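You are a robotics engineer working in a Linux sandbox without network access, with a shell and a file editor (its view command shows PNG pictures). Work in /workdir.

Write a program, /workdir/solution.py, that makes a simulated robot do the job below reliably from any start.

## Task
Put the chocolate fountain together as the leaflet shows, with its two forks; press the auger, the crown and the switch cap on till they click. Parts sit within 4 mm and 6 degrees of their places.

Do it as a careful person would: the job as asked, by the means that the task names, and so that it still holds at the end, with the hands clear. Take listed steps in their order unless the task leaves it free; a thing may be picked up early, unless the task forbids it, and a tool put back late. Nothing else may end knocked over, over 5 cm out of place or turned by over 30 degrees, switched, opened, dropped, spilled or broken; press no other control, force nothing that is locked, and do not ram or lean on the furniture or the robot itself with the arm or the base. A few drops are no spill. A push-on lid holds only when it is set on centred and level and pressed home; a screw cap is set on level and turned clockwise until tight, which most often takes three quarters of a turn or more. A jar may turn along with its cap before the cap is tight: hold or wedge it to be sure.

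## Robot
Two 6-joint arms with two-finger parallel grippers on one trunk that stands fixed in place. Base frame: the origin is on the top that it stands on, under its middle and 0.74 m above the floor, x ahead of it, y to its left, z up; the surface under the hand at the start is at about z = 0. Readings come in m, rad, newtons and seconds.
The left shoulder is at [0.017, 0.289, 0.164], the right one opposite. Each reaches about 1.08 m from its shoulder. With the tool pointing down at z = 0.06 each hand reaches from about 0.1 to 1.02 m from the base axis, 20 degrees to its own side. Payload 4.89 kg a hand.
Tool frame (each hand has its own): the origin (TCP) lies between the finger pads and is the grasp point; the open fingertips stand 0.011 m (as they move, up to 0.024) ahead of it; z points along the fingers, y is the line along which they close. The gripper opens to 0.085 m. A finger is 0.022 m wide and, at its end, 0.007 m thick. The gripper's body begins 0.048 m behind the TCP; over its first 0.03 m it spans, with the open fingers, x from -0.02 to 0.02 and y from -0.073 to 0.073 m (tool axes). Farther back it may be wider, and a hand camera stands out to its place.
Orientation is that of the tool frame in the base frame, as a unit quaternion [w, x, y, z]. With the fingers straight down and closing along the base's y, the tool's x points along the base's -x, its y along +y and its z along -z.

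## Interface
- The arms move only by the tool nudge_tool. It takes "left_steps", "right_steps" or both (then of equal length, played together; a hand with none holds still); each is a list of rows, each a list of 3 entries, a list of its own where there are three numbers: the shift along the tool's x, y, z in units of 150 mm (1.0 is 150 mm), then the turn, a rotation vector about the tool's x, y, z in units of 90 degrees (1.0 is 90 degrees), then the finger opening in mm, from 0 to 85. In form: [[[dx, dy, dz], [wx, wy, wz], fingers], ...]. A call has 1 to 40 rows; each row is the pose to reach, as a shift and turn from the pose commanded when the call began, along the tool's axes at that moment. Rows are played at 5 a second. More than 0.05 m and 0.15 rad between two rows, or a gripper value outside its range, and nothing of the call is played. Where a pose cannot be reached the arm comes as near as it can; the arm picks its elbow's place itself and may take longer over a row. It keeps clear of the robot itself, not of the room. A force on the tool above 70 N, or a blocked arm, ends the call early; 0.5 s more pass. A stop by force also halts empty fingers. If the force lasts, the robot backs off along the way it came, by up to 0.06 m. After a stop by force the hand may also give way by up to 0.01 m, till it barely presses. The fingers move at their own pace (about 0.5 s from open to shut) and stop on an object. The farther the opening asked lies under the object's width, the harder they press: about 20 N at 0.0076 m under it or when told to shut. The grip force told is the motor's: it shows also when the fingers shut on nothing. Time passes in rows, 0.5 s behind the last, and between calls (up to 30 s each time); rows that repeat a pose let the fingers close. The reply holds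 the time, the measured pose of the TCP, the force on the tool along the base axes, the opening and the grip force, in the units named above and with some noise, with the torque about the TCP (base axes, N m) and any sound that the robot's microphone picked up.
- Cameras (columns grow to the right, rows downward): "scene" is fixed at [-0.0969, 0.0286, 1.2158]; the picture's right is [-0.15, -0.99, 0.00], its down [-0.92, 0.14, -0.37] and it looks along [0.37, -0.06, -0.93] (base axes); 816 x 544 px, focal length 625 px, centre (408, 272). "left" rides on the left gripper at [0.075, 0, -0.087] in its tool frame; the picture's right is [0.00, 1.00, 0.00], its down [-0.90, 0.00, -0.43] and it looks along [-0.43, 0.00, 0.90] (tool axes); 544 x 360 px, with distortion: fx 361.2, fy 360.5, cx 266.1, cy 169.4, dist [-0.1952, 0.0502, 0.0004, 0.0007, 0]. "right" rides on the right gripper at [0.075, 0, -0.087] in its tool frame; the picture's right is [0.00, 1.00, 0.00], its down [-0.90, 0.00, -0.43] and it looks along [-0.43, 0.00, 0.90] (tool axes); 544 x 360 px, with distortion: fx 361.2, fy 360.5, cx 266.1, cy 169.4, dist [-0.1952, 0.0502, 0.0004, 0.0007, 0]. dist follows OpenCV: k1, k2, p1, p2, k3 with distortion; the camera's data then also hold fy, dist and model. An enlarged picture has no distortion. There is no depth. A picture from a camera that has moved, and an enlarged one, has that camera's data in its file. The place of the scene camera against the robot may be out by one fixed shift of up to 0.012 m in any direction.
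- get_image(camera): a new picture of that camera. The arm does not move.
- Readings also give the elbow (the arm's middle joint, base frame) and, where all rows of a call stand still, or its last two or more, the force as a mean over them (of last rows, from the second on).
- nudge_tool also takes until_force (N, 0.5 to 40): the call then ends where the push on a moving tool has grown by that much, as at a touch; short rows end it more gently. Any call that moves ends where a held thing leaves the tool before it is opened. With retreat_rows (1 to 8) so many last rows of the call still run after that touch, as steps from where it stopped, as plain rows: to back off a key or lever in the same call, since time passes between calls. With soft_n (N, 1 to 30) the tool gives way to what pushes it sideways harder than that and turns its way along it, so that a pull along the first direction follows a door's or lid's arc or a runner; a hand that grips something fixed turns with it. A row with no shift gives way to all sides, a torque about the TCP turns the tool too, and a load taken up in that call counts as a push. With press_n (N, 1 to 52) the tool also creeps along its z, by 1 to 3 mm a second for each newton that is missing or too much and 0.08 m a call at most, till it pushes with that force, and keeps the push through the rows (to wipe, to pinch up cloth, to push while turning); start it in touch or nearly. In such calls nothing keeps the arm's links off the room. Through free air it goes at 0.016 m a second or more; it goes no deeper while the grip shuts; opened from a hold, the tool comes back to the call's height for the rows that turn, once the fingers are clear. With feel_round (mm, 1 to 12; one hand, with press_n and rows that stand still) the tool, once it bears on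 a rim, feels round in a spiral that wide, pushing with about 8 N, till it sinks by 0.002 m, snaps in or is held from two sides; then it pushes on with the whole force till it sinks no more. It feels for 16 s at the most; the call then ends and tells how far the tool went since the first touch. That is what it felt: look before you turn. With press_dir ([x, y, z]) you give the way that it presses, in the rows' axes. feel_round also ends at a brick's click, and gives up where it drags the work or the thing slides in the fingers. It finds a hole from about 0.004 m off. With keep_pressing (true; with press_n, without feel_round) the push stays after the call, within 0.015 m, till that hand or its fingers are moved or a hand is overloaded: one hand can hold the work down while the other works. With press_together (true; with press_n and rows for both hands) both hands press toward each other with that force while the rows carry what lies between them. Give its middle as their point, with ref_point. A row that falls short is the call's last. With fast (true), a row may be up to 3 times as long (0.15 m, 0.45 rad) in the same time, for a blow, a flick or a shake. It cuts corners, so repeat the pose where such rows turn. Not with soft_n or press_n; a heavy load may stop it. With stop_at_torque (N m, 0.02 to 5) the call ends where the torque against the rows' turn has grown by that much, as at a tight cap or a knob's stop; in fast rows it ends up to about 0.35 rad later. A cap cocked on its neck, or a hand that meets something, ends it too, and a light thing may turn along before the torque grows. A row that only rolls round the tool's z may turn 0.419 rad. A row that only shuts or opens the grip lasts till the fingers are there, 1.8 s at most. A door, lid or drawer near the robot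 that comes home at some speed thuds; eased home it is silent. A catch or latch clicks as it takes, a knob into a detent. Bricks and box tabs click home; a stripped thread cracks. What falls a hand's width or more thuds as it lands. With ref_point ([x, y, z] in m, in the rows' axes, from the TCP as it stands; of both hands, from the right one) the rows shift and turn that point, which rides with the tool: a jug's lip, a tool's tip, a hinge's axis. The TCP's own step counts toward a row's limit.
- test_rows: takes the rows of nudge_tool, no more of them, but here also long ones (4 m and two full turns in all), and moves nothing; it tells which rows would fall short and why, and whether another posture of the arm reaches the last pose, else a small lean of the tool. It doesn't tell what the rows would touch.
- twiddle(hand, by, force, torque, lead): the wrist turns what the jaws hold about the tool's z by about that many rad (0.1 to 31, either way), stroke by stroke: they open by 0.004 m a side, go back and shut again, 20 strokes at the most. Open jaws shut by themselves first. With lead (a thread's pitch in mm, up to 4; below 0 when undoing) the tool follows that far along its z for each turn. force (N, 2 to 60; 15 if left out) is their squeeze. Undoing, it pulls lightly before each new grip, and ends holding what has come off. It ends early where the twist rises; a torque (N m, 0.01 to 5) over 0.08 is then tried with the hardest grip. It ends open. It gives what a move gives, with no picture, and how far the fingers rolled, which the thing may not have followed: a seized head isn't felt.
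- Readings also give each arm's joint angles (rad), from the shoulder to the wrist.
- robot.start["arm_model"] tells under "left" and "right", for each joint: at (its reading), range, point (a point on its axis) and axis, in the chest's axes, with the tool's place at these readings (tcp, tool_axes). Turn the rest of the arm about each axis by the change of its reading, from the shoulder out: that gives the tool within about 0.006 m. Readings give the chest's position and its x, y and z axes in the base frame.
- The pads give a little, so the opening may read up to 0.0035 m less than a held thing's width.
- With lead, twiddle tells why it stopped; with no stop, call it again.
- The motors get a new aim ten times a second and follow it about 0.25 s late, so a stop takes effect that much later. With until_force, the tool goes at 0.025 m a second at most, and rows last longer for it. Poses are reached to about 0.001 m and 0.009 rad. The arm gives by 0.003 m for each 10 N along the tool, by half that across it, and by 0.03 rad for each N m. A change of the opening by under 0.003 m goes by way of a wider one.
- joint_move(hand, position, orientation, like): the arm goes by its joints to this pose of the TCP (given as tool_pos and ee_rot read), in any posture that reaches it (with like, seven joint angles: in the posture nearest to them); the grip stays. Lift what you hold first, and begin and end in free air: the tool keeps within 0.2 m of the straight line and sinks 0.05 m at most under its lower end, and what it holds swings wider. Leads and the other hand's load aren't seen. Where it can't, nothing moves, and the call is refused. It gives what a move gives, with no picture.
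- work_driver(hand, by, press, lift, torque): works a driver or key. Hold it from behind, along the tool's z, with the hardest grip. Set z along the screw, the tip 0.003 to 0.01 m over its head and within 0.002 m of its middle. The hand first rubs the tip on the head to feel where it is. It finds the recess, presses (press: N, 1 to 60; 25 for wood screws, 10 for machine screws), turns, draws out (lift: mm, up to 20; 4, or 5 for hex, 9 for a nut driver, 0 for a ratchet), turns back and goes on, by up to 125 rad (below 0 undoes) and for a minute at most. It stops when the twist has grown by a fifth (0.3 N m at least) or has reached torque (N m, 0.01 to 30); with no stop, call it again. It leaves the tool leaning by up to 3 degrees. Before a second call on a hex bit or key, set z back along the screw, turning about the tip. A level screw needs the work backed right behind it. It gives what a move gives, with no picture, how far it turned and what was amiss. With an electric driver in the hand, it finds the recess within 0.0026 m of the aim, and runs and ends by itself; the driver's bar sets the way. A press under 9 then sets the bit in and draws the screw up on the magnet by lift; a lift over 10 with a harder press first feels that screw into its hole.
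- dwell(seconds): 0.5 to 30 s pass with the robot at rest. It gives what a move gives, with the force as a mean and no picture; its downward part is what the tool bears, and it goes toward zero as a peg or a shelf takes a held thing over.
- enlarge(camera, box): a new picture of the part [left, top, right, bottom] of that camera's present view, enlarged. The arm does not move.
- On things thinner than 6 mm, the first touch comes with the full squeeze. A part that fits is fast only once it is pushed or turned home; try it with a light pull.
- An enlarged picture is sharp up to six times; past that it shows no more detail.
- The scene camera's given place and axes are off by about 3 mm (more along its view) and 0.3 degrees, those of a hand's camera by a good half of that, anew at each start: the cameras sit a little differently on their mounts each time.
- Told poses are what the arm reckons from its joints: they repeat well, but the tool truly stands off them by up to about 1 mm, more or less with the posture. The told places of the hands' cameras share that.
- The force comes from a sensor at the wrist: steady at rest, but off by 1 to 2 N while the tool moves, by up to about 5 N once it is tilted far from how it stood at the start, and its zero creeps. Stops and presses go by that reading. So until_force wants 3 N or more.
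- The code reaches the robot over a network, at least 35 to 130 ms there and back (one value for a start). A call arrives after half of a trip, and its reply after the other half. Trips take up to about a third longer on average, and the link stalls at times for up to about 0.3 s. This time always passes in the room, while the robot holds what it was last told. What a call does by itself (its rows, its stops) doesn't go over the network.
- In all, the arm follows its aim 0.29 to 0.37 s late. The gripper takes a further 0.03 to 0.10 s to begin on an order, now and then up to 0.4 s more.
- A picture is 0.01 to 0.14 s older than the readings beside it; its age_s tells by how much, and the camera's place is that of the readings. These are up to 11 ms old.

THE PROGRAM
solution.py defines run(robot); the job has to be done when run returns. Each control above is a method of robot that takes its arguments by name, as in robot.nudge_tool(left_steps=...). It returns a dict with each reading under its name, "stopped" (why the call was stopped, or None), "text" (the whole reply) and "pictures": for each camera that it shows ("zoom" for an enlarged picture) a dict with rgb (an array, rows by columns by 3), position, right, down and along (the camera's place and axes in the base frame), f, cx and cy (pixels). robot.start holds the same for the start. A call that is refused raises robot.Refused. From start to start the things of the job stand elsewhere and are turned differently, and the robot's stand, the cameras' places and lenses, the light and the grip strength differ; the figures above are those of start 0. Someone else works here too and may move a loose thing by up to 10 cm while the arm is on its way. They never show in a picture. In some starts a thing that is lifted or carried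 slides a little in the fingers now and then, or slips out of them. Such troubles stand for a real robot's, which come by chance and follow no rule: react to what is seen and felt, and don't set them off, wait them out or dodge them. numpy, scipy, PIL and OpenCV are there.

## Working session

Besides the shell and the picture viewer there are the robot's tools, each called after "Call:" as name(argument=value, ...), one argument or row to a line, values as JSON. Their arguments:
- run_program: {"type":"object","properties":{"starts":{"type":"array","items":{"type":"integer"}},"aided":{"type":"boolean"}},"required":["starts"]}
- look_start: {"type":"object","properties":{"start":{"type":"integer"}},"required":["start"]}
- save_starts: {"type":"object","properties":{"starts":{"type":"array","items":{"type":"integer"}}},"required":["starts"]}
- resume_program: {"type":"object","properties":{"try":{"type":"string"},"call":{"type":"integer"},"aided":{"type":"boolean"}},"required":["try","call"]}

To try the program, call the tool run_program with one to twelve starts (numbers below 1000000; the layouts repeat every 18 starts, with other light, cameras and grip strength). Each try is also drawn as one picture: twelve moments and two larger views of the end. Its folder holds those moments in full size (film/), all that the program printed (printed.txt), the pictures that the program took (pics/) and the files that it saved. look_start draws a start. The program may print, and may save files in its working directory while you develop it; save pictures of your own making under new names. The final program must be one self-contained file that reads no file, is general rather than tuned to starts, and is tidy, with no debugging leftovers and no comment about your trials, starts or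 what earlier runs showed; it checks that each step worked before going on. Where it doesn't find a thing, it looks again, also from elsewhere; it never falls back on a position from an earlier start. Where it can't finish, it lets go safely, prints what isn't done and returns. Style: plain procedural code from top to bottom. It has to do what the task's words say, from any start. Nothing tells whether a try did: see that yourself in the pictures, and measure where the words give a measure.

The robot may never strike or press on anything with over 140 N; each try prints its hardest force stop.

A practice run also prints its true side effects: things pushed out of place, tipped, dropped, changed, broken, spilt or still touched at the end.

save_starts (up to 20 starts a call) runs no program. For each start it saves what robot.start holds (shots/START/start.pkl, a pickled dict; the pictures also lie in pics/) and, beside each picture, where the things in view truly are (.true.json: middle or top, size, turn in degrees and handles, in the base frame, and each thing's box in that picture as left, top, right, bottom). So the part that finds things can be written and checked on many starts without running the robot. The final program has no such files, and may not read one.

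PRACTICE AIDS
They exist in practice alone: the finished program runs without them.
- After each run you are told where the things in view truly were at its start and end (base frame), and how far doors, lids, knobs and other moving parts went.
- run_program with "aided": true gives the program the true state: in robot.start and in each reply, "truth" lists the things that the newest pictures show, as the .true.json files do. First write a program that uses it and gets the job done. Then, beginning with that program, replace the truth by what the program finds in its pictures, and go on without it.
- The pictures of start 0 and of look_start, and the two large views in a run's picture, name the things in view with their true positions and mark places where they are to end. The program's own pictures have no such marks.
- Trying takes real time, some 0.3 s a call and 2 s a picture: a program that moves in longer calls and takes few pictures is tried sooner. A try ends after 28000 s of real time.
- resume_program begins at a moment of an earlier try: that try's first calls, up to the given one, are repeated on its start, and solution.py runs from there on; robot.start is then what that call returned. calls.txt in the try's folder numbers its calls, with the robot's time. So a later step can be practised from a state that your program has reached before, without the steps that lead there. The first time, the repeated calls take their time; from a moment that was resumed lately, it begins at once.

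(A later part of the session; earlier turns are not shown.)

```bash
cd /workdir && cat src/30_motion.py src/40_vision.py
```

```text
# ---------------------------------------------------------------------------
# Moving
# ---------------------------------------------------------------------------

TRAVEL_GAP = 0.02
OVER_ALL = 0.155    # an empty hand keeps above the tallest loose part, which may not be where it was seen
LEVERS = np.array([0.6, 0.6, 0.45, 0.25, 0.25, 0.12])       # how far the hand goes for each joint's turn
HEARD = []          # the sounds that moves have made


def rows_to(hand, poses):
    place, axes = tool_now(hand)
    shifts = (poses[0] - place) @ axes / 0.15
    turns = Rotation.from_matrix(axes.T @ poses[1]).as_rotvec() / (np.pi / 2)
    for k in range(1, len(turns)):
        if np.linalg.norm(turns[k] - turns[k - 1]) > 2:
            turns[k] -= 4 * unit(turns[k])
    return [[shift.tolist(), spin.tolist(), ASKED[hand] / MM] for shift, spin in zip(shifts, turns)]


def nudge(robot, hand, rows, **options):
    """Plays rows; tells why they were stopped, if they were."""
    try:
        NOW.update(robot.nudge_tool(**{hand + "_steps": rows}, **options))
    except robot.Refused:
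        return "refused"
    HEARD.extend(told for told in NOW["text"].splitlines() if told.startswith("heard"))
    return NOW["stopped"]


def play(robot, hand, poses, **options):
    for first in range(0, len(poses[0]), 40):
        stopped = nudge(robot, hand, rows_to(hand, picked(poses, slice(first, first + 40))), **options)
        if stopped:
            return stopped
    return None


def line(start, end, step):
    """Poses from one to the other, without the first."""
    spin = Rotation.from_matrix(end[1] @ start[1].T).as_rotvec()
    count = int(np.ceil(max(np.linalg.norm(end[0] - start[0]), 0.3 * np.linalg.norm(spin), 1e-6) / step))
    shares = np.arange(1, count + 1)[:, None] / count
    return start[0] + shares * (end[0] - start[0]), turn(shares * spin) @ start[1]


def joined(*paths):
    return np.concatenate([path[0] for path in paths]), np.concatenate([path[1] for path in paths])


def picked(poses, index):
    return poses[0][index], poses[1][index]


def slide(robot, hand, goal, step=0.015, **options):
    path = line(tool_now(hand), goal, step)
    return play(robot, hand, joined(path, picked(path, [-1])), **options)


def settle(robot, hand, goal):
    """Goes to a near pose and takes out what is left of the error."""
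    for _ in range(3):
        stopped = slide(robot, hand, goal)
        place, axes = tool_now(hand)
        if stopped or (np.linalg.norm(place - goal[0]) < 0.3 * MM and np.abs(axes - goal[1]).max() < 0.003):
            break
    return stopped


def set_fingers(robot, hand, opening):
    ASKED[hand] = float(np.clip(opening, 0, WIDE_OPEN))
    nudge(robot, hand, [[[0, 0, 0], [0, 0, 0], ASKED[hand] / MM]] * 3)


def joint_line(corners):
    """Joint angles along straight legs between corners, about a centimetre of the hand apart."""
    legs = [corners[0][None]]
    for start, end in zip(corners, corners[1:]):
        legs.append(np.linspace(start, end, 2 + int(np.abs(end - start) @ LEVERS / 0.01))[1:])
    return np.concatenate(legs)


def raised(hand, joints, rise):
    place, axes = tool_poses(hand, joints)
    return solve_joints(hand, (place + rise * UP, axes))[0]


def roomy(hand, postures, ends):
    """Which postures of a way keep their distance; close to its ends they may be as tight as those are."""
    postures = np.r_[ends, postures]
    gaps, places = free_gap(hand, postures), tool_poses(hand, postures)[0]
    wanted = gaps[:2] - 0.002 + 0.15 * np.linalg.norm(places[2:, None] - places[:2], axis=-1)
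    return gaps[2:] >= np.minimum(wanted.min(1), TRAVEL_GAP)


def all_roomy(hand, way, ends):
    return roomy(hand, way[3::6], ends).all() and roomy(hand, way, ends).all()


def arched_ways(hand, ends):
    """Ways that go up, across and down, the low ones first."""
    yield joint_line(ends)
    heights = tool_poses(hand, ends)[0][:, 2]
    for level in np.arange(heights.min() + 0.03, 0.5, 0.035):
        tops = [raised(hand, end, max(level - z, 0)) for end, z in zip(ends, heights)]
        if np.isfinite(tops).all():
            yield joint_line([ends[0], *tops, ends[1]])


def winding_ways(hand, ends):
    """Ways round what stands between: trees of clear legs grow from both ends, toward random postures."""
    trees = [[[end]] for end in ends]
    for tree, end in zip(trees, ends):
        tops = [raised(hand, end, rise) for rise in (0.04, 0.08, 0.14)]
        tree += [[end, top] for top in tops if np.isfinite(top).all() and all_roomy(hand, joint_line([end, top]), ends)]
    spreads = np.linspace(0.1, 1, 400)[:, None] * [0.5, 0.8, 0.8, 0.8, 0.8, 1]
    aims = ends[0] + RANDOM.uniform(size=(400, 1)) * (ends[1] - ends[0]) + RANDOM.normal(0, spreads)
    aims = np.clip(aims, JOINT_LOW, JOINT_HIGH)
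    aims = aims[(tool_poses(hand, aims)[0][:, 2] > OVER_ALL + 0.025) & (free_gap(hand, aims) > TRAVEL_GAP + 0.01)]
    for aim in aims[:80]:
        reached = []
        for tree in trees:
            branch = min(tree, key=lambda corners: np.abs(corners[-1] - aim) @ LEVERS)
            leg = joint_line([branch[-1], aim])
            clear = np.argmin(np.r_[roomy(hand, leg, ends), False])
            reached.append(clear == len(leg))
            if reached[-1] or clear > 8:
                tree.append(branch + [aim if reached[-1] else leg[clear - 5]])
        if all(reached):
            yield joint_line(trees[0][-1] + trees[1][-1][-2::-1])


def find_way(hand, goal):
    """Clear ways to these joint angles; for an empty hand, the high ones come first."""
    ends, lower = np.array([joints_now(hand), goal]), []
    for way in arched_ways(hand, ends):
        if all_roomy(hand, way, ends):
            places = tool_poses(hand, way)[0]
            slopes = places[[0, -1], 2] + np.linalg.norm((places[:, None] - places[[0, -1]])[..., :2], axis=-1)
            if hand in HELD or np.all(places[:, 2] > np.minimum(slopes.min(1), OVER_ALL + 0.025) - 0.01):
                yield way
            else:
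                lower.append(way)
    yield from islice(winding_ways(hand, ends), 2)
    yield from lower


def paced(hand, way, step):
    """Rows along a way, gathering speed at its start and easing off at its end."""
    places, axes = tool_poses(hand, way)
    spins = Rotation.from_matrix(axes[1:] @ axes[:-1].transpose(0, 2, 1)).magnitude()
    length = np.r_[0, np.cumsum(np.maximum(np.linalg.norm(np.diff(places, axis=0), axis=1), 0.32 * spins) + 1e-6)]
    count = int(length[-1] / step) + 3
    speeds = np.minimum(1, 0.4 * np.minimum(np.arange(1, count + 1), np.arange(count, 0, -1)))
    marks = np.r_[np.cumsum(speeds) / speeds.sum(), 1] * length[-1]
    return tool_poses(hand, np.stack([np.interp(marks, length, angles) for angles in way.T], -1))


def reachable(robot, hand, poses):
    """Asks the robot whether it would follow these poses."""
    some = np.unique(np.linspace(0, len(poses[0]) - 1, 40).round().astype(int))
    try:
        return "fall short" not in robot.test_rows(**{hand + "_steps": rows_to(hand, picked(poses, some))})["text"]
    except robot.Refused:
        return False


def parking_places(hand):
    """Folded postures, turned to various sides."""
    places = np.array([[SIDE[hand] * np.radians(yaw), shoulder, elbow, shoulder + elbow, np.pi / 2, 0]
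                       for shoulder, elbow in ((-0.55, 1.75), (-0.8, 1.6), (-0.35, 1.0))
                       for yaw in -SIDE[hand] * np.array([0, 20, 45, 75, -20, -45])])
    return places[arm_gap(hand, places, HELD.get(hand)) > 0.03]


def gap_to_parked(hand, joints):
    """How far an arm that reaches toward the other one stays from it, when that is parked as well as can be."""
    gaps = np.ones(len(joints))
    near = np.linalg.norm(tool_poses(hand, joints)[0] - ARM_FOOT[OTHER[hand]], axis=1) < 0.42
    if near.any():
        gaps[near] = np.max([gap_between_arms(hand, joints[near], place) for place in parking_places(OTHER[hand])], 0)
    return gaps


def room_left(hand, postures, other_joints):
    """The gap between the arms along a way; its end counts most, as the rest of it can bend."""
    gaps = gap_between_arms(hand, postures, other_joints, HELD.get(hand))
    return min(gaps[0], max(gaps.min(), 0.04 + gaps.min() / 10))


def make_way(robot, hand, goal):
    """Parks the other arm where it leaves room for the way to these joint angles, unless it does already."""
    other, postures = OTHER[hand], joint_line([goal, joints_now(hand)])[::4]
    staying = room_left(hand, postures, joints_now(other))
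    if staying < 0.07:
        places = parking_places(other)
        rooms = np.array([room_left(hand, postures, place) for place in places])
        best = np.argmax(np.minimum(rooms, 0.15) - 0.0003 * np.arange(len(rooms)))
        if rooms[best] > staying + 0.005 and not follow(robot, other, places[best]):
            follow(robot, hand, parking_places(hand)[0])
            follow(robot, other, places[best])


def follow(robot, hand, goal, then=None):
    """Takes a clear way to these joint angles, provided that the poses `then` can be reached from there."""
    for _, way in zip(range(3), find_way(hand, goal)):
        poses = paced(hand, way, 0.03 if hand in HELD else 0.042)
        if reachable(robot, hand, poses if then is None else joined(poses, then)):
            stopped = play(robot, hand, poses)
            return not stopped and np.linalg.norm(tool_now(hand)[0] - poses[0][-1]) < 0.005
    return False


def travel(robot, hand, goal, then=None):
    """Moves the other arm aside if need be, and goes to these joint angles."""
    make_way(robot, hand, goal)
    return follow(robot, hand, goal, then)


# ---------------------------------------------------------------------------
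# Pictures
# ---------------------------------------------------------------------------

MOUNT = {hand: np.zeros(6) for hand in SIDE}    # each camera's shift and turn off its told place
MOUNT_SLACK = np.array([1.5 * MM, 1.5 * MM, 2.5 * MM, 0.003, 0.003, 0.003])
WOOD = {}                                       # hand: the table's colour in its camera
BLANK = -1.0                                    # marks pixels that show a thing already known


def camera(view):
    error = MOUNT[view["hand"]]
    return view["position"] + error[:3] @ view["axes"] + BIAS[view["hand"]], turn(error[3:]).T @ view["axes"]


def project(view, points):
    """Columns, rows and depths."""
    eye, axes = camera(view)
    local = (points - eye.astype(points.dtype)) @ axes.T.astype(points.dtype)
    depth = np.maximum(local[..., 2], 0.01)
    x, y = np.clip(local[..., 0] / depth, -3, 3), np.clip(local[..., 1] / depth, -3, 3)
    if "dist" in view:
        k1, k2, p1, p2, k3 = map(float, view["dist"])
        square = x * x + y * y
        gain = 1 + square * (k1 + square * (k2 + square * k3)) + 2 * (p1 * y + p2 * x)
        x, y = x * gain + p2 * square, y * gain + p1 * square
    return view["f"] * x + view["cx"], view.get("fy", view["f"]) * y + view["cy"], depth


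def sample(image, columns, rows, blend=cv2.INTER_LINEAR):
    count = columns.size
    maps = np.zeros((2, -(-max(count, 1) // 1024) * 1024), np.float32)
    maps[:, :count] = columns.ravel(), rows.ravel()
    values = cv2.remap(image, *maps.reshape(2, -1, 1024), blend)
    return values.reshape(-1, *image.shape[2:])[:count].reshape(*columns.shape, *image.shape[2:])


def view_from(hand, picture):
    """A picture, with the depth at which the robot itself blocks each pixel."""
    view = dict(picture, hand=hand, axes=np.array([picture[key] for key in ("right", "down", "along")]), cache={})
    view["log"] = np.log(cv2.GaussianBlur(picture["rgb"].astype(np.float32), (0, 0), 0.7) + 10)
    pole = [(-0.232 * rise, 0, 0.11 + rise, 0.024) for rise in np.arange(0, 0.7, 0.025)]
    balls = [pole, [(x, 0, 0.103, 0.036) for x in np.linspace(-0.09, 0.045, 6)], [(0, 0, 0.03, 0.058)]]
    for side in SIDE:
        balls += [placed(hand_balls(round(NOW[side + "_opening"], 3))[:-2], tool_now(side))[0] + [0, 0, 0, 0.8 * MM],
                  arm_balls(side, joints_now(side))[0] + [0, 0, 0, 0.008]]
    balls = np.concatenate(balls)
    columns, rows, depths = project(view, balls[:, :3])
    view["blocked"] = np.full(view["log"].shape[:2], 9.0, np.float32)
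    for k in np.argsort(-depths):
        if depths[k] > balls[k, 3] + 0.02:
            cv2.circle(view["blocked"], (int(columns[k]), int(rows[k])), int(view["f"] * balls[k, 3] / depths[k]) + 1,
                       float(depths[k] - balls[k, 3]), -1)
    view["blocked"][[0, 1, -2, -1]] = view["blocked"][:, [0, 1, -2, -1]] = 0
    return view


def unexplained(views, things):
    """The pictures with these things blanked out."""
    blanked = []
    for view in views:
        blocked, (eye, axes) = cv2.erode(view["blocked"], np.ones((7, 7))), camera(view)
        for name, pose in things.items():
            for points in cover_points(name):
                points = pose[0] + points @ pose[1].T
                local = (points - eye) @ axes.T
                ahead = np.hypot(local[:, 0], local[:, 1]) < 1.6 * local[:, 2]
                if ahead.sum() > 2:
                    hull = cv2.convexHull(np.int32(np.stack(project(view, points[ahead])[:2], -1)))
                    cv2.fillConvexPoly(blocked, hull, BLANK)
                    cv2.polylines(blocked, [hull], True, BLANK, 1 + int(0.005 * view["f"] / np.median(local[ahead, 2])))
        blanked.append(dict(view, blocked=blocked))
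    return blanked


@lru_cache(None)
def cover_points(name):
    """Sets of points whose outlines cover a thing in a picture."""
    if name == "base":
        return [grid(np.linspace(-0.07, 0.07, 8), np.linspace(-0.13, 0.13, 12), 0.013)] + [
            part_balls(piece)[:, :3] + offset for piece, offset in PIECES[name]]
    if name == "leaflet":
        return [np.concatenate([grid(np.zeros(1), np.linspace(-1, 1, 15) * LEAFLET_HALF) + share * LEAFLET_SIDE
                                for share in np.linspace(0, 1, 12)])]
    if name.endswith("wall"):
        along = EYE[1] if name == "back wall" else EYE[0]
        strip = np.array([span * along + rise * UP for span in (0, 0.05, 0.1) for rise in np.arange(0, 0.6, 0.04)])
        return [strip + start * along for start in np.arange(-1, 1, 0.1)]
    return [part_balls(name)[:, :3]] if name in PIECES else []


def in_sight(view, columns, rows, depths):
    return depths < sample(view["blocked"], columns, rows, cv2.INTER_NEAREST)


def shades(pixels):
    """Redness, greenness and brightness."""
    red, green, blue = np.moveaxis(pixels, -1, 0)
    return np.stack([red - blue, green - (red + blue) / 2, green], -1)


def learn_wood(hand, views):
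    pixels = shades(np.concatenate([view["log"][view["blocked"] > 1][::7] for view in views if view["hand"] == hand]))
    wood = (pixels[:, 0] > np.percentile(pixels[:, 0], 40)) & (abs(pixels[:, 1] - np.median(pixels[:, 1])) < 0.1)
    WOOD[hand] = np.median(pixels[wood], 0)


def colour_map(view, colour):
< truncated lines 328-367 >
..._HEIGHT])
STRAIGHT = {
    "leaflet": ([[0.6 * LEAFLET_SIDE + [0, LEAFLET_HALF, 0], [0, LEAFLET_HALF, 0.002], [0, -LEAFLET_HALF, 0.002],
                  0.6 * LEAFLET_SIDE - [0, LEAFLET_HALF, 0]]],
                [[0.004, y, 0.008] for y in np.linspace(-0.2, 0.2, 12)]),
    "board": ([[[x, y, BOARD_TOP] for x, y in BOARD_HALF * [[1, 1], [1, -1], [-1, -1], [-1, 1], [1, 1]]]],
              [[0, 0.3, BOARD_TOP], [0, -0.3, BOARD_TOP]]),
    "back wall": ([[[0, -0.55, 0], [0, 0.55, 0]]], [[0, y, 0.025] for y in np.linspace(-0.55, 0.55, 12)]),
    "side wall": ([[[-0.25, 0, 0], [0.3, 0, 0]]], [[x, 0, 0.025] for x in np.linspace(-0.25, 0.3, 12)]),
}


def hidden_by(corners, points, eye):
    """Whether a round body stands between points and the eye, all in its own frame."""
    ray = unit(eye - points)
    rise = np.where(abs(ray[:, 2:]) < 1e-5, 1e-5, ray[:, 2:])
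    (r, z), (dr, dz) = corners[:, :2].T, (np.roll(corners, -1, 0) - corners)[:, :2].T
    slope = (ray[:, :2] / rise)[:, None]
    start, along = points[:, None, :2] + slope * (z - points[:, 2:])[..., None], slope * dz[:, None]
    a, b, c = (along ** 2).sum(-1) - dr ** 2, (start * along).sum(-1) - r * dr, (start ** 2).sum(-1) - r ** 2
    with np.errstate(invalid="ignore", divide="ignore"):
        shares = (-b + np.sqrt(b * b - a * c) * [[[1]], [[-1]]]) / a
        return ((shares >= 0) & (shares <= 1) & ((z + shares * dz - points[:, 2:]) / rise > 0.5 * MM)).any((0, 2))


def round_outline(piece, eye):
    """The rims and flanks of a round piece as seen from an eye in its frame: points, tangents and weights."""
    corners = PROFILES[piece]
    bearing, distance = np.arctan2(eye[1], eye[0]), max(np.hypot(*eye[:2]), 1e-6)
    found = []
    sides = (np.roll(corners, -1, 0) - corners)[:, :2]
    for (r, z, weight), (dr, dz), (dr_before, dz_before) in zip(corners, sides, np.roll(sides, 1, 0)):
        if weight:
            angles = bearing + np.linspace(0, 2 * np.pi, 30 + int(r / MM), endpoint=False)
            x, y = np.cos(angles), np.sin(angles)
            out, up = x * eye[0] + y * eye[1] - r, eye[2] - z
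            shows = (weight > 0) | ((out * dz - up * dr) * (out * dz_before - up * dr_before) < 0)
            weights = np.full(len(x), abs(weight) * np.sqrt(r) * 12 / len(x))
            found.append(np.c_[r * x, r * y, z + 0 * x, -y, x, 0 * x, weights][shows])
        if abs(dz) > 2 * MM and r > 0 and abs(r + (eye[2] - z) * dr / dz) < distance:
            length = np.hypot(dr, dz)
            count = 1 + int(length / 0.003)
            shares = (np.arange(count) + 0.5)[:, None] / count
            for angle in bearing + np.array([1, -1]) * np.arccos((r + (eye[2] - z) * dr / dz) / distance):
                spoke = np.array([np.cos(angle), np.sin(angle), 0])
                flank = dr * spoke + dz * UP
                found.append(np.c_[r * spoke + z * UP + shares * flank, np.tile(flank / length, (count, 1)),
                                   np.full(count, 10 * length / count)])
    found = np.concatenate(found)
    found[:, 6] *= np.linalg.norm(np.cross(found[:, 3:6], unit(eye - found[:, :3])), axis=1)
    return found[~hidden_by(corners, found[:, :3], eye)]


def straight_outline(name):
    found = []
    for corners in np.array(STRAIGHT[name][0], float):
        for start, end in zip(corners, corners[1:]):
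            points = np.linspace(start, end, int(np.linalg.norm(end - start) / 0.012))[1:-1]
            found.append(np.c_[points, np.tile(unit(end - start), (len(points), 1)), np.ones(len(points))])
    return np.concatenate(found)


def outline(name, pose, eye):
    local_eye = (eye - pose[0]) @ pose[1]
    found = np.concatenate([straight_outline(name)] if name in STRAIGHT else
                           [round_outline(piece, local_eye - offset) + np.r_[offset, 0, 0, 0, 0]
                            for piece, offset in PIECES[name]])
    return pose[0] + found[:, :3] @ pose[1].T, found[:, 3:6] @ pose[1].T, found[:, 6]


def unobstructed(points, eye, things):
    """Whether the lines of sight pass the things."""
    clear = np.ones(len(points), bool)
    for name, pose in things.items():
        local, local_eye = (points - pose[0]) @ pose[1], (eye - pose[0]) @ pose[1]
        for planes in BODIES.get(name, ()):
            here, there = (ends @ planes[:, :3].T - planes[:, 3] + 2.5 * MM for ends in (local, local_eye))
            shares = here / np.where(here == there, 1e-9, here - there)
            clear &= np.where(here > there, shares, 0).max(1) >= np.where(here > there, 1, np.minimum(shares, 1)).min(1)
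        for piece, offset in PIECES.get(name, ()):
            centre = offset + height(piece) / 2 * UP - local
            aside = np.linalg.norm(np.cross(centre, unit(local_eye - local)), axis=1)
            near = aside < np.hypot(radius(piece), height(piece) / 2)
            if near.any():
                clear[near] &= ~hidden_by(PROFILES[piece], local[near] - offset, local_eye - offset)
    return clear


def evenly(rows, weights, count):
    marks = np.cumsum(weights)
    return rows[np.searchsorted(marks, (np.arange(count) + 0.5) / count * marks[-1])]


@lru_cache(None)
def templates(piece):
    """Edge points, their tangents and surface points, for eyes 0, 4, ... 180 degrees off the axis toward x."""
    corners = PROFILES[piece]
    skin = []
    for start, end in zip(corners[:, :2], np.roll(corners[:, :2], -1, 0)):
        count = 1 + int(np.linalg.norm(end - start) * (start[0] + end[0]) / 2 / radius(piece) * 1500)
        r, z = (start + RANDOM.uniform(0.15, 0.85, (count, 1)) * (end - start)).T
        angles = RANDOM.uniform(0, 2 * np.pi, count)
        dr, dz = unit(end - start)
        skin.append(np.c_[r * np.cos(angles), r * np.sin(angles), z, dz * np.cos(angles), dz * np.sin(angles),
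                          np.full(count, -dr)])
    skin = np.concatenate(skin)
    edges, faces = [], []
    for angle in np.radians(np.arange(0, 181, 4)):
        toward = np.array([np.sin(angle), 0, np.cos(angle)])
        eye = 0.35 * toward + height(piece) / 2 * UP
        found = round_outline(piece, eye)
        edges.append(evenly(found[:, :6], found[:, 6], 72))
        faces.append(evenly(skin[:, :3], abs(skin[:, 3:] @ toward) * ~hidden_by(corners, skin[:, :3], eye), 24))
    return np.float32(edges), np.float32(faces)


def posed_templates(name, poses, eye, every):
    """Edge points, tangents and surface points in the room, for a batch of poses."""
    places, axes = poses
    if name in STRAIGHT:
        edges, faces = straight_outline(name)[None, ::every], np.array(STRAIGHT[name][1])[None]
    else:
        z, toward = axes[..., 2], unit(eye - middle(name, poses))
        y = unit(np.cross(z, toward) + 1e-7)
        axes = np.stack([np.cross(y, z), y, z], -1)
        index = np.round(degrees_between(z, toward) / 4).astype(int)
        edges, faces = (table[:, ::every][index] for table in templates(PIECES[name][0][0]))
    places, axes = np.float32(places[:, None]), np.float32(axes.transpose(0, 2, 1))
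    edges, faces = np.float32(edges), np.float32(faces)
    return places + edges[..., :3] @ axes, edges[..., 3:6] @ axes, places + faces @ axes


def rate(name, poses, views, grain, every=1):
    """How well each pose agrees with the pictures' edges and colours, at a coarseness in metres."""
    if name == "base":
        pieces = PIECES[name] + [(part, (WORLD[part][0] - WORLD[name][0]) @ WORLD[name][1]) for part in MOUNTED[:2]]
        return sum(rate(piece, (poses[0] + poses[1] @ offset, poses[1]), views, grain, every)
                   for piece, offset in pieces) / len(pieces)
    sums = np.zeros((4, len(poses[0])))
    for view in views:
        columns, rows, depths = project(view, poses[0])
        margin = 9999 if name in STRAIGHT else view["f"] * 0.1 / depths
        high, wide = np.array(view["blocked"].shape) / 2
        near = np.flatnonzero((abs(columns - wide) < wide + margin) & (abs(rows - high) < high + margin))
        if not len(near):
            continue
        blur = float(2 ** np.clip(np.round(np.log2(grain * view["f"] / np.median(depths[near]))), 0, 4))
        for batch in np.array_split(near, 1 + len(near) // 4000):
            points, tangents, faces = posed_templates(name, picked(poses, batch), camera(view)[0], every)
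            at, ahead, on_face = project(view, points), project(view, points + tangents * MM), project(view, faces)
            du, dv = ahead[0] - at[0], ahead[1] - at[1]
            field, seen = sample(edge_map(view, blur), *at[:2]), in_sight(view, *at)
            agree = (field[..., 0] * (dv * dv - du * du) - field[..., 1] * 2 * du * dv) / (du * du + dv * dv + 1e-9)
            face_seen = in_sight(view, *on_face)
            tint = sample(colour_map(view, COLOURS[name]), *on_face[:2]) if name in COLOURS else 1
            counted = seen + 0.5 * (sample(view["blocked"], *at[:2], cv2.INTER_NEAREST) == BLANK)
            sums[:, batch] += (agree * seen).mean(1), counted.mean(1), (tint * face_seen).mean(1), face_seen.mean(1)
    return sums[0] / (sums[1] + 0.1 + 0.07 * len(views)) * (0.25 + 0.75 * sums[2] / (sums[3] + 0.01))


def slack(shift, lean=0.0, spin=0.0, axes=EYE):
    """How far a pose may be off, as columns of (shift, turn); the angles are in degrees."""
    sizes = np.r_[np.ones(3) * shift, np.radians(np.r_[np.ones(2) * lean, spin])]
    return np.kron(np.eye(2), axes) * sizes


def nudged(pose, change, pivot):
    spin = turn(change[..., 3:])
    return pivot + change[..., :3] + spin @ (pose[0] - pivot), spin @ pose[1]


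def pivot_of(name, pose):
    return middle(name, pose) if name in PIECES else pose[0]


def climb(name, pose, views, freedom, grains, pivot=None):
    """Random search round a pose, ever finer; gives the best pose and its rating."""
    pivot = pivot_of(name, pose) if pivot is None else pivot
    best, spread = np.zeros(6), np.eye(6)
    for grain in np.repeat(grains, 2):
        tries = best + np.r_[np.zeros((1, 6)), RANDOM.normal(size=(250, 6)) @ spread]
        ratings = rate(name, nudged(pose, tries @ freedom.T, pivot), views, grain)
        order = np.argsort(0.004 * (tries ** 2).sum(1) - ratings)[:25]
        best, spread = tries[order[:4]].mean(0), (tries[order] - tries[order].mean(0)).T
        spread = np.linalg.cholesky(spread @ spread.T / 25 + 1e-4 * np.eye(6)).T
    return nudged(pose, freedom @ best, pivot), ratings[order[0]]


def edges_across(name, pose, view, reach, things):
    """Looks across the outline; gives its points, normals and weights, and the offsets and strengths of edges."""
    eye = camera(view)[0]
    points, tangents, weights = outline(name, pose, eye)
    keep = in_sight(view, *project(view, points))
    share = weights[keep].sum() / weights.sum()
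    if share < 0.15:
        return None
    keep[keep] = unobstructed(points[keep], eye, things)
    if keep.sum() < 12:
        return None
    points, tangents, weights = points[keep], tangents[keep], weights[keep] / weights.sum()
    normals = unit(np.cross(tangents, points - eye))
    pixel = np.median(project(view, points)[2]) / view["f"]
    step = max(0.6 * pixel, 0.08 * MM)
    offsets = np.arange(-int(reach / step) - 6, int(reach / step) + 7) * step
    probes = (points[:, None, None] + offsets[:, None, None] * normals[:, None, None]
              + np.linspace(-1, 1, 5)[:, None] * min(3 * pixel, 1.2 * MM) * tangents[:, None, None])
    values = sample(view["log"], *project(view, probes)[:2]).mean(2)
    slopes = np.linalg.norm(values[:, 3:] - values[:, :-3], axis=-1)
    before, here, after = slopes[:, :-2], slopes[:, 1:-1], slopes[:, 2:]
    peaks = (here > before) & (here >= after)
    where = offsets[2:-3] + step * (0.5 + (after - before) / np.maximum(4 * here - 2 * before - 2 * after, 1e-9))
    return points, normals, weights, np.where(peaks, where, 1.0), peaks * here ** 2 / (here ** 2 + 0.07 ** 2), pixel


def mount_gains(view, points, normals):
    """How far points seem to move along the normals for each unit of the camera mount's slack."""
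    eye, axes = camera(view)
    return np.c_[normals @ axes.T, np.cross(points - eye, normals) @ axes.T] * -MOUNT_SLACK


def fit(name, pose, views, freedom, pivot=None, mount_of=None):
    """Least squares on the nearest edges; gives the pose and the share of the outline that lies on edges.

    Each picture may be a little off by itself.  With `mount_of` (a hand), that camera's mount is fitted as well."""
    pivot = pivot_of(name, pose) if pivot is None else pivot
    things = {**WORLD, **{held: compose(tool_now(hand), grip) for hand, (held, grip) in HELD.items()}}
    things = {other: things[other] for other in things
              if other not in (name, "table", "back wall", "side wall") and name not in dict(PIECES.get(other, ()))}
    sights = [pivot - camera(view)[0] for view in views]
    wobbles = [frame_along(unit(sight)) * [0.3 * MM * (len(views) > 1), 0.3 * MM * (len(views) > 1),
                                           0.1 * MM / radius(name) * np.linalg.norm(sight) * (not mount_of)]
               for sight in sights]
    solution, fitted, quality = np.zeros(12 + 3 * len(views)), pose, 0.0
    if mount_of:
        solution[6:12] = MOUNT[mount_of] / MOUNT_SLACK
    for reach in (2 * MM, 1 * MM, 0.6 * MM):
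        found = []
        for k, (view, wobble) in enumerate(zip(views, wobbles)):
            own = slice(12 + 3 * k, 15 + 3 * k)
            edges = edges_across(name, (fitted[0] + wobble @ solution[own], fitted[1]), view, reach, things)
            if edges:
                points, normals, *rest = edges
                gains = np.zeros((len(points), len(solution)))
                gains[:, :6] = np.c_[normals, np.cross(points - pivot, normals)] @ freedom
                gains[:, 6:12] = mount_gains(view, points, normals) * bool(mount_of)
                gains[:, own] = normals @ wobble
                found.append((gains, gains @ solution, *rest))
        if not found:
            return pose, 0.0
        for width in reach * np.array([0.6, 0.5, 0.4, 0.3, 0.3]):
            matrix, pull, matched = np.eye(len(solution)), np.zeros(len(solution)), np.zeros(2)
            for gains, before, weights, where, strengths, pixel in found:
                wanted = where + before[:, None]
                misses = (wanted - (gains @ solution)[:, None]) / np.hypot(width, pixel / 2)
                votes = strengths * np.exp(-0.5 * misses ** 2)
                trust = 40 * weights / (votes.sum(1) + 0.15) / ((0.25 * MM) ** 2 + pixel ** 2 / 4)
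                matrix += gains.T @ (gains * (trust * votes.sum(1))[:, None])
                pull += gains.T @ (trust * (votes * wanted).sum(1))
                matched += weights @ votes.max(1), weights.sum()
            solution, quality = np.linalg.solve(matrix, pull), matched[0] / (matched[1] + 0.05)
        fitted = nudged(pose, freedom @ solution[:6], pivot)
        if mount_of:
            MOUNT[mount_of] = solution[6:12] * MOUNT_SLACK
    return fitted, quality
```

```bash
cd /workdir && cat src/50_find.py src/60_look.py
```

```text
# ---------------------------------------------------------------------------
# Finding things
# ---------------------------------------------------------------------------

# The parts in the order of search, with the rating from which an upright one is believed.
SURE = {"basin": 0.5, "large tier": 0.55, "middle tier": 0.55, "small tier": 0.55, "green fork": 0.3,
        "yellow fork": 0.3, "auger": 0.36, "tower": 0.36, "crown": 0.52, "cap": 0.45}
LEADS = {}      # name: rated poses where it may be


def axes_at(lean, count):
    bearings = np.arange(count) * 2 * np.pi / count
    lean = np.radians(lean)
    return np.c_[np.sin(lean) * np.cos(bearings), np.sin(lean) * np.sin(bearings), np.full(count, np.cos(lean))]


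@lru_cache(None)
def steady_leans(name):
    """The leans at which a part rests on level ground, in degrees; a fork lies on its handle alone."""
    corners = PROFILES[PIECES[name][0][0]][:, :2] / MM
    hull = cv2.convexHull(np.float32(np.r_[corners, corners * [-1, 1]]))[:, 0]
    sides = np.roll(hull, -1, 0) - hull
    side = max((side for side in sides if side[1] > 5), key=np.linalg.norm)
    return 0, 90 if "fork" in name else round(np.degrees(np.arctan2(side[1], side[0]))), 180


def resting_ways(name):
    """The ways in which a part may stand or lie, as (lean in degrees, bearings to try), the upright ones first."""
    lying = steady_leans(name)[1]
    if height(name) > 0.1:
        return [(0, 1)], [(lying, 32)] + [(180, 1)] * (name == "tower")
    if radius(name) > 0.03:
        return [(0, 1), (13, 6)], [(30, 10), (lying, 10), (160, 6), (180, 1)]
    return [(0, 1)], [(30, 8), (55, 10), (lying, 14), (118, 12), (150, 8), (180, 1)]


def past_edge(points):
    """How far points are outside the board's edge; negative over the board."""
    return (abs((points - WORLD["board"][0]) @ WORLD["board"][1])[..., :2] - BOARD_HALF).max(-1)


def likelihood(name, pose):
    """A weight on a pose's rating: things mostly stand upright, and lean oddly only at the board's edge."""
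    odd = np.abs(lean_of(pose) - np.array(steady_leans(name))).min() > 8
    at_edge = abs(past_edge(middle(name, pose))) < half_size(name) + 0.01
    return 1.0 if lean_of(pose) < 8 else 0.93 if not odd else 0.85 if at_edge else 0.75


def resting_height(name, lean):
    """How high a part's middle is over what it rests on."""
    r, z = PROFILES[PIECES[name][0][0]][:, :2].T
    return np.max(r * np.sin(np.radians(lean)) - (z - height(name) / 2) * np.cos(np.radians(lean)))


def resting_poses(name, spots, axis):
    """Poses of a part with this axis that rests on the table or the board, its middle over the spots."""
    level = BOARD_TOP * (past_edge(spots) < 0) + resting_height(name, degrees_between(axis, UP))
    return (spots * [1, 1, 0] + level[:, None] * UP - axis * height(name) / 2,
            np.broadcast_to(frame_along(axis), (len(spots), 3, 3)))


def rested(name, pose):
    """The pose at the steady lean that it nearly has, and on the table or the board if it nearly touches."""
    axis, centre = pose[1][:, 2], middle(name, pose)
    for lean in steady_leans(name):
        levels = resting_height(name, lean) + np.array([0, BOARD_TOP])
        level = levels[np.argmin(abs(centre[2] - levels))]
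        if abs(degrees_between(axis, UP) - lean) < (3 if height(name) > 0.1 else 6) and abs(centre[2] - level) < 0.006:
            if lean or "fork" not in name:
                axis = unit(axis * [1, 1, 0]) * np.sin(np.radians(lean)) + np.cos(np.radians(lean)) * UP
            return centre * [1, 1, 0] + level * UP - axis * height(name) / 2, frame_along(axis)
    sunk = gap_to({ground: WORLD[ground] for ground in ("table", "board")}, placed(part_balls(name), pose))[0]
    return pose[0] - np.clip(sunk + MM, -0.004, 0) * UP, pose[1]


def coloured(name, points, views, size):
    """Whether the pictures show the part's colour within some size of these points."""
    votes, looks = np.zeros((2, len(points)))
    for view in views:
        columns, rows, depths = project(view, points)
        seen = in_sight(view, columns, rows, depths)
        if seen.any():
            span = 1 + 2 * int(min(size * view["f"] / np.median(depths[seen]), 60))
            spread = cv2.dilate(cv2.blur(colour_map(view, COLOURS[name]), (3, 3)), np.ones((span, span), np.uint8))
            votes, looks = votes + seen * sample(spread, columns, rows), looks + seen
    return votes > 0.55 * looks + 0.01


def wood_round(name, points, views):
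    """Whether the pictures show bare wood all round a part with its middle at these points, from 0 to 1."""
    ring = np.float32(points[:, None] + axes_at(90, 12) * (half_size(name) + 0.022))
    votes, looks = np.full((2, len(points)), 0.5)
    for view in views:
        columns, rows, depths = project(view, ring)
        seen = in_sight(view, columns, rows, depths)
        votes, looks = votes + (seen * sample(colour_map(view, "wood"), columns, rows)).sum(1), looks + seen.sum(1)
    return np.minimum(votes / looks / 0.85, 1) ** 2


def best_apart(name, poses, ratings, count, per_place):
    """The best few poses that differ from one another, with no more than some at any one place."""
    chosen, centres = [], pivot_of(name, poses)
    for k in np.argsort(-ratings):
        apart = np.linalg.norm(centres[chosen] - centres[k], axis=1)
        turned = np.abs(poses[1][chosen] - poses[1][k]).max((1, 2))
        if np.all((apart > 0.012) | (turned > 0.5)) and np.sum(apart < 0.04) < per_place:
            chosen.append(k)
        if len(chosen) == count:
            break
    return [picked(poses, k) for k in chosen]


def candidates(name, spots, ways, views):
    """Rated poses of a part whose middle is over one of the spots, the best first."""
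    others = world_without(name, "table", "board", holder_of(name))
    tries, weights = [], []
    for lean, count in ways:
        centres = middle(name, resting_poses(name, spots, axes_at(lean, 1)[0]))
        centres = centres[coloured(name, centres, views, 0.5 * radius(name))]
        for other, pose in others.items():
            centres = centres[distance_to(other, pose, centres) > 0.004]
        on_wood = wood_round(name, centres, views)
        centres, on_wood = centres[on_wood > 0.5], on_wood[on_wood > 0.5]
        for axis in axes_at(lean, count):
            tries.append(resting_poses(name, centres, axis))
            weights.append(on_wood)
    poses, weights = joined(*tries), np.concatenate(weights)
    if len(weights) > 5000:
        better = np.argsort(-weights * rate(name, poses, views, 3 * MM, every=3))[:5000]
        poses, weights = picked(poses, better), weights[better]
    found = []
    for pose in best_apart(name, poses, weights * rate(name, poses, views, 3 * MM), 3 + 2 * len(ways), 1 + len(ways)):
        level = abs(pose[1][2, 2]) > 0.999
        freedom = slack([3 * MM, 3 * MM, 1.5 * MM]) if level else slack(3 * MM, 3 if height(name) > 0.1 else 8, 4)
        pose, rating = climb(name, pose, views, freedom, [3 * MM, 1.5 * MM, 1 * MM])
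        if gap_to(others, placed(part_balls(name), pose))[0] > -0.006:
            found.append((rating * likelihood(name, pose) * wood_round(name, middle(name, pose)[None], views)[0], pose))
    return sorted(found, key=lambda entry: -entry[0])


def find_flat(name, spots, yaws, views):
    """Finds a thing that can only be shifted and turned on the level."""
    poses = np.repeat(spots, len(yaws), 0), np.tile(yawed(yaws), (len(spots), 1, 1))
    tries = best_apart(name, poses, rate(name, poses, views, 6 * MM, every=2), 4, 4)
    return max((climb(name, pose, views, slack([5 * MM, 5 * MM, 0], spin=1.5), [3 * MM, 1.5 * MM]) for pose in tries),
               key=lambda entry: entry[1])


def find_board(views):
    """The board is the oblong of redder wood under the base."""
    spots = near_spots(WORLD["base"][0], 0.05, 0.002)
    axes = WORLD["base"][1]
    edges = straight_outline("board")
    points, outward = edges[:, :3] @ axes.T, np.cross(UP, edges[:, 3:6]) @ axes.T
    steps, looks = np.zeros((2, len(spots)))
    for view in views:
        hue = np.where(colour_map(view, "wood") > 0.5, view["log"] @ np.float32([-0.7, 1, -0.3]), np.nan)
        for span in (0.003, 0.007):
            inner, outer = (project(view, np.float32(spots[:, None] + points + way * outward)) for way in (-span, span))
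            step = sample(hue, *outer[:2]) - sample(hue, *inner[:2])
            seen = in_sight(view, *inner) & in_sight(view, *outer) & np.isfinite(step)
            steps, looks = steps + np.where(seen, np.clip(step, -0.05, 0.05), 0).sum(1), looks + seen.sum(1)
    return spots[np.argmax(steps / (looks + 1))], axes


def find_room(views):
    """Finds the base, the leaflet, the two walls and the board."""
    spots = grid(np.arange(0.1, 0.6, 0.006), np.arange(-0.35, 0.35, 0.006), BOARD_TOP)
    spots = spots[coloured("motor", spots + 0.058 * UP, views, 0.02)]
    if not len(spots):
        return False
    hub = find_flat("motor", spots, np.zeros(1), views)[0][0]
    WORLD["base"], rating = find_flat("base", hub[None], np.arange(0, 360, 2.0), views)
    spots = grid(np.arange(0.1, 0.35, 0.008), np.arange(-0.25, 0.25, 0.016)) + hub * [1, 1, 0]
    WORLD["leaflet"] = find_flat("leaflet", spots, np.arange(-8, 9, 2.0), views)[0]
    views = unexplained(views, {name: WORLD[name] for name in ("base", "leaflet")})
    for name, spots in (("back wall", grid(WORLD["leaflet"][0][0] + np.arange(0.16, 0.35, 0.004), hub[1:2])),
                        ("side wall", grid(hub[:1], np.arange(0.48, 0.85, 0.004)))):
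        WORLD[name] = find_flat(name, spots, np.arange(-4, 5, 2.0), views)[0]
    WORLD["board"] = find_board(views)
    return rating > 0.2


def search(name, views, ways, spots=None):
    """Rated poses of a part in what the known things leave of the pictures."""
    spots = grid(np.arange(-0.1, 0.8, 0.005), np.arange(-0.7, 0.72, 0.005)) if spots is None else spots
    return candidates(name, spots, ways, unexplained(views, world_without(name, holder_of(name))))


def reliefs(cells, things):
    """How high the things reach over each cell: the low ones alone, then all of them."""
    tops = np.zeros(len(cells), np.float32)
    for levels in np.split(np.arange(0, 0.22, 0.002), [16]):
        for level in levels:
            tops[gap_to(things, np.c_[cells + level * UP, 0 * tops][:, None], 0.002) < MM] = level
        yield tops.copy()


def perched_poses(name, centre, things):
    """Poses of a part that has come down near a centre, at any lean, on other things or close beside them."""
    cells, spots = near_spots(centre, 0.225, 0.003), near_spots(centre, 0.15, 0.005)
    step = 12 if height(name) > 0.1 else 18
    axes = np.concatenate([axes_at(lean, 1 + int(360 / step * np.sin(np.radians(lean)))) for lean in range(0, 181, step)])
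    maps = [tops.reshape(-1, round(len(cells) ** 0.5)).T for tops in reliefs(cells, things)]
    for axis in axes:
        points = (part_balls(name)[:, :3] - height(name) / 2 * UP) @ frame_along(axis).T
        columns, rows = (spots[:, None, :2] + points[:, :2] - cells[0, :2]).transpose(2, 0, 1) / 0.003
        low, high = ((sample(tops, columns, rows, cv2.INTER_NEAREST) - points[:, 2]).max(1) for tops in maps)
        near = high + points[:, 2].min() > BOARD_TOP + 0.003
        centres = np.r_[(spots + high[:, None] * UP)[near], (spots + low[:, None] * UP)[near & (low < high)]]
        yield centres - axis * height(name) / 2, np.broadcast_to(frame_along(axis), (len(centres), 3, 3))


def search_on_things(name, centre, views):
    """Rated poses of a part that may have fallen onto other things."""
    things, tries, found = world_without(name, "back wall", "side wall", "leaflet", "mast"), [], []
    for poses in perched_poses(name, centre, things):
        tries.append(picked(poses, np.argsort(-rate(name, poses, views, 4 * MM, every=3))[:60]))
    poses = joined(*tries)
    for pose in best_apart(name, poses, rate(name, poses, views, 3 * MM), 24, 6):
        freedom = slack(4 * MM, 4 if height(name) > 0.1 else 8, 0, pose[1])
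        pose, rating = climb(name, pose, views, freedom, [3 * MM, 1.5 * MM, 1 * MM])
        if gap_to(things, placed(part_balls(name), pose))[0] > -0.004:
            found.append((rating, pose))
    return sorted(found, key=lambda entry: -entry[0])


def note(name, pose):
    """Records where a part rests; a fork that stands does so in its holder."""
    WORLD[name] = rested(name, pose)
    if "fork" in name and lean_of(pose) < 8 and distance_to("base", WORLD["base"], pose[0]) > 0.012:
        WORLD[holder_of(name)] = middle(name, pose) * [1, 1, 0] + BOARD_TOP * UP, EYE


def find_parts(names, views):
    """Finds the parts that stand upright, then those that don't."""
    for name in names:
        WORLD.pop(name, None)
    for name in names:
        LEADS[name] = search(name, views, resting_ways(name)[0])
        if LEADS[name] and LEADS[name][0][0] > SURE[name]:
            note(name, LEADS[name][0][1])
    for name in names:
        if name not in WORLD:
            LEADS[name] = search(name, views, sum(resting_ways(name), []))
            if LEADS[name]:
                note(name, LEADS[name][0][1])


# ---------------------------------------------------------------------------
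# Looking
# ---------------------------------------------------------------------------

LENS = {}       # hand: its camera's focal lengths, centre and distortion
CALIBRATED = []

# Where the left camera stands, what it looks at and its heading; the right one mirrors that.
SURVEY = [((0.36, 0.08, 0.54), (0.50, 0.08, 0), 0), ((0.36, 0.34, 0.54), (0.50, 0.42, 0), 0),
          ((0.30, 0.28, 0.54), (0.22, 0.36, 0), -20), ((0.24, 0.08, 0.54), (0.14, 0.12, 0), -30)]


def aimed(eyes, target, headings):
    """Tool poses that point the hand's camera at a target."""
    along = unit(target - eyes)
    right = unit(np.cross(yawed(headings)[..., 0], along))
    axes = np.stack([right, np.cross(along, right), along], -1) @ CAMERA_AXES
    return eyes - axes @ CAMERA_AT, axes


def whole_view(robot, hand):
    return view_from(hand, robot.get_image(camera=hand)["pictures"][hand])


def extent(name, pose):
    """Points that span a thing."""
    return pose[0] + np.concatenate([part_balls(piece)[:, :3] + offset for piece, offset in PIECES[name]]) @ pose[1].T


def close_up(robot, hand, points, margin):
    """An enlarged picture of some points and a margin round them."""
    place, axes = tool_now(hand)
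    columns, rows, depths = project(dict(LENS[hand], hand=hand, position=place - BIAS[hand] + axes @ CAMERA_AT,
                                         axes=CAMERA_AXES @ axes.T), points)
    pixels, size = np.c_[columns, rows], np.array([544, 360])
    low, high = np.clip(pixels.min(0), 0, size), np.clip(pixels.max(0), 0, size)
    half = np.clip((high - low) / 2 + margin * LENS[hand]["f"] / np.median(depths), [45, 30], size / 2)
    centre = np.clip((low + high) / 2, half, size - half)
    frame = np.r_[centre - half, centre + half].round().astype(int).tolist()
    return view_from(hand, robot.enlarge(camera=hand, box=frame)["pictures"]["zoom"])


def effort(hand, joints):
    """How far the arm has to turn to get to these joint angles."""
    return np.abs(joints - joints_now(hand)) @ [1.0, 1.0, 1.0, 0.6, 0.6, 0.35]


def viewpoints(hand, target, size, distance, things):
    """Joint angles that give the camera a clear view of a point, and the directions from there to the camera."""
    directions = np.concatenate([axes_at(lean, count) for lean, count in ((0, 1), (12, 6), (24, 12), (36, 12))])
    ring = target + axes_at(80, 6) * size
    shown = np.array([unobstructed(ring, target + distance * way, things).sum() for way in directions])
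    directions = directions[shown >= shown.max() - 1]
    headings = np.tile(np.arange(0, 360, 30), len(directions))
    directions = np.repeat(directions, 12, 0)
    joints = solve_joints(hand, aimed(target + distance * directions, target, headings))
    solved = np.isfinite(joints).all(1)
    joints, directions = joints[solved], directions[solved]
    if not len(joints):
        return joints, directions
    links = np.concatenate([arm_balls(hand, joints),
                            np.repeat(arm_balls(OTHER[hand], joints_now(OTHER[hand]))[:, :6], len(joints), 0)], 1)
    along = np.clip(np.sum((links[..., :3] - target) * directions[:, None], -1), 0, distance - 0.08)
    aside = np.linalg.norm(links[..., :3] - target - along[..., None] * directions[:, None], axis=-1) - links[..., 3]
    good = ((aside - size * (1 - along / distance)).min(1) > 0) & (arm_gap(hand, joints) > 0.03)
    good &= gap_to(WORLD, placed(hand_balls(WIDE_OPEN), tool_poses(hand, joints))) > 0.03
    return joints[good], directions[good]


def stations(robot, hands, name, count, distance, rolling=0.0):
    """Takes a camera to several places round a thing and gives its hand at each; the second hand stands in."""
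    target = middle(name, WORLD[name])
    things = world_without(name, "table", "board", holder_of(name), *(MOUNTED if name == "base" else []))
    for hand in hands:
        options = [viewpoints(hand, target, radius(name), reach, things) for reach in (distance, distance + 0.07)]
        joints, directions = (np.concatenate(column) for column in zip(*options))
        if count == 0 or not len(joints):
            continue
        park(robot, OTHER[hand])
        ASKED[hand] = WIDE_OPEN
        merits = -0.5 * (np.arange(len(joints)) >= len(options[0][0])) - abs(degrees_between(directions, UP) - 24) / 40
        places, axes = tool_poses(hand, joints)
        merits -= 40 * np.maximum(OVER_ALL + 0.01 - places[:, 2], 0)
        sideways = axes[..., 1]
        for _ in range(count + 4):
            best = np.argmax(merits - 0.5 * effort(hand, joints))
            if count > 0 and merits[best] > -50 and travel(robot, hand, joints[best]):
                merits += np.minimum(degrees_between(directions, directions[best]), 40) / 12
                merits += rolling * np.minimum(degrees_between(sideways, sideways[best]), 100) / 100
                count -= 1
                yield hand
            merits[np.abs(joints - joints[best]).max(1) < 0.3] = -99


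def park(robot, hand):
    """Folds an arm out of the way, unless it is already."""
    places = parking_places(hand)
    if effort(hand, places).min() > 0.1:
        any(travel(robot, hand, place) for place in places[:4])


def survey(robot, shift=NOWHERE):
    """Pictures of the whole table, from both hands."""
    views = []
    for hand in SIDE:
        if hand not in HELD:
            mirror = np.array([1, -SIDE[hand], 1])
            set_fingers(robot, hand, WIDE_OPEN)
            for eye, target, heading in SURVEY:
                joints = solve_joints(hand, aimed((eye + shift) * mirror, target * mirror, heading * mirror[1]))[0]
                if np.isfinite(joints).all():
                    travel(robot, hand, joints)
                views.append(whole_view(robot, hand))
            park(robot, hand)
    return views


def fit_mount(hand, views):
    """Fits a camera's mount to its views of the base; gives the base's pose and the fit's quality."""
    base, freedom = WORLD["base"], slack([4 * MM, 4 * MM, 1 * MM], spin=1)
    gains, misses = [], []
    for view in views:
        seen = climb("base", base, [view], slack(4 * MM, spin=0.7), [3 * MM, 1.5 * MM, 0.7 * MM])[0]
        seen, quality = fit("base", seen, [view], slack(1.5 * MM, spin=0.4))
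        points = np.repeat([SWITCH_AT + 0.013 * UP, 0.07 * UP, -SWITCH_AT + 0.06 * UP], 2, 0)
        points, moved = base[0] + points @ base[1].T, seen[0] + points @ seen[1].T
        normals = unit(np.cross(np.tile(view["axes"][:2], (3, 1)), points - camera(view)[0]))
        weight = quality ** 2 / (0.2 * MM)
        gains.append(weight * np.c_[np.c_[normals, np.cross(points - base[0], normals)] @ freedom,
                                    mount_gains(view, points, normals)])
        misses.append(weight * np.sum((moved - points) * normals, 1))
    gains, misses = np.concatenate(gains), np.concatenate(misses)
    solution = np.linalg.solve(gains.T @ gains + np.eye(12), gains.T @ misses)
    MOUNT[hand] = solution[6:] * MOUNT_SLACK
    return fit("base", nudged(base, freedom @ solution[:6], base[0]), views, freedom, base[0], mount_of=hand)


def calibrate(robot, hand):
    """Measures the camera's mount, and makes this arm agree with the other on where the base is."""
    views = [close_up(robot, hand, extent("base", WORLD["base"]), 0.01)
             for _ in stations(robot, [hand], "base", 5, 0.26, rolling=2.5)]
    base, quality = fit_mount(hand, views) if len(views) > 2 else (None, 0.0)
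    if quality < 0.3:
        MOUNT[hand] = np.zeros(6)
        return
    if not CALIBRATED:
        WORLD["base"] = base[0] * [1, 1, 0] + BOARD_TOP * UP, base[1]
    BIAS[hand] = WORLD["base"][0] - base[0]
    CALIBRATED.append(hand)


def refine(name, pose, views, shift):
    """The best fit near a pose, with its rating and the share of its outline that lies on edges."""
    lean = 2.5 if height(name) > 0.1 else 7
    for freedom in (slack(shift, lean, 0, pose[1]), slack(1.5 * MM, lean / 2, 0, pose[1])):
        pose = climb(name, pose, views, freedom, [2 * MM, 1 * MM, 0.5 * MM])[0]
    pose, quality = fit(name, pose, views, slack(1.5 * MM, lean / 2, 0, pose[1]))
    return (pose[0], frame_along(pose[1][:, 2])), rate(name, picked(pose, None), views, 0.7 * MM)[0], quality


def flipped(name, pose):
    """The pose end for end, tipped so that the part rests as it would."""
    axis = pose[1][:, 2] * [-1, -1, 1]
    return middle(name, pose) - axis * height(name) / 2, frame_along(axis)


def identify(name, views):
    """The pose that explains close pictures of a part best, with its rating and quality."""
    def worth(entry):
        return (entry[1] + entry[2]) * likelihood(name, entry[0])

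    found = search(name, views, sum(resting_ways(name), []), near_spots(middle(name, WORLD[name]), 0.018, 0.003))
    fits = [refine(name, pose, views, 2.5 * MM) for pose in [WORLD[name]] + [pose for _, pose in found[:4]]]
    best = max(fits, key=worth)
    if lean_of(best[0]) > 60:
        best = max(best, refine(name, flipped(name, best[0]), views, 4 * MM), key=worth)
    return best


def examine(robot, hands, name):
    """Looks closely where a part is thought to be, twice as long if it doesn't stand; tells whether it is there."""
    places, views = stations(robot, hands, name, 4, 0.26), []
    for _ in range(2):
        views += [close_up(robot, hand, extent(name, WORLD[name]), 0.018) for hand in islice(places, 2)]
        if not views:
            return False
        pose, rating, quality = identify(name, views)
        if rating < 0.5 * SURE[name] or quality < 0.3:
            return False
        note(name, pose)
        if lean_of(pose) < 20:
            break
    return True


def look_round(robot, name, on_things):
    """Looks for a part in the wider neighbourhood of where it was, on the ground or on top of the things there."""
    centre, LEADS[name] = middle(name, WORLD[name]), []
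    views = [whole_view(robot, hand) for hand in stations(robot, hands_for(name), name, 3 + on_things, 0.38)]
    if views and on_things:
        LEADS[name] = search_on_things(name, centre, views)
    elif views:
        LEADS[name] = search(name, views, sum(resting_ways(name), []), near_spots(centre, 0.2, 0.005))


def loose_parts():
    return [name for name in SURE if name not in MOUNTED and name not in dict(HELD.values())]


def move_base(pose):
    """Records a new pose of the base, with all that is mounted on it."""
    change = compose(pose, invert(WORLD["base"]))
    WORLD.update({name: compose(change, WORLD[name]) for name in ["base"] + MOUNTED})


def find_base_again(robot):
    """Measures where the base is now."""
    views = [whole_view(robot, hand) for hand in stations(robot, SIDE, "base", 3, 0.38)]
    old = WORLD["base"]
    yaws = np.degrees(np.arctan2(old[1][1, 0], old[1][0, 0])) + np.arange(-30, 31, 3.0)
    if views:
        move_base(find_flat("base", near_spots(old[0], 0.11, 0.005) + BOARD_TOP * UP, yaws, views)[0])
        new, quality = fit("base", WORLD["base"], views, slack([2 * MM, 2 * MM, 0], spin=0.5))
        move_base(new if quality > 0.25 else old)
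```

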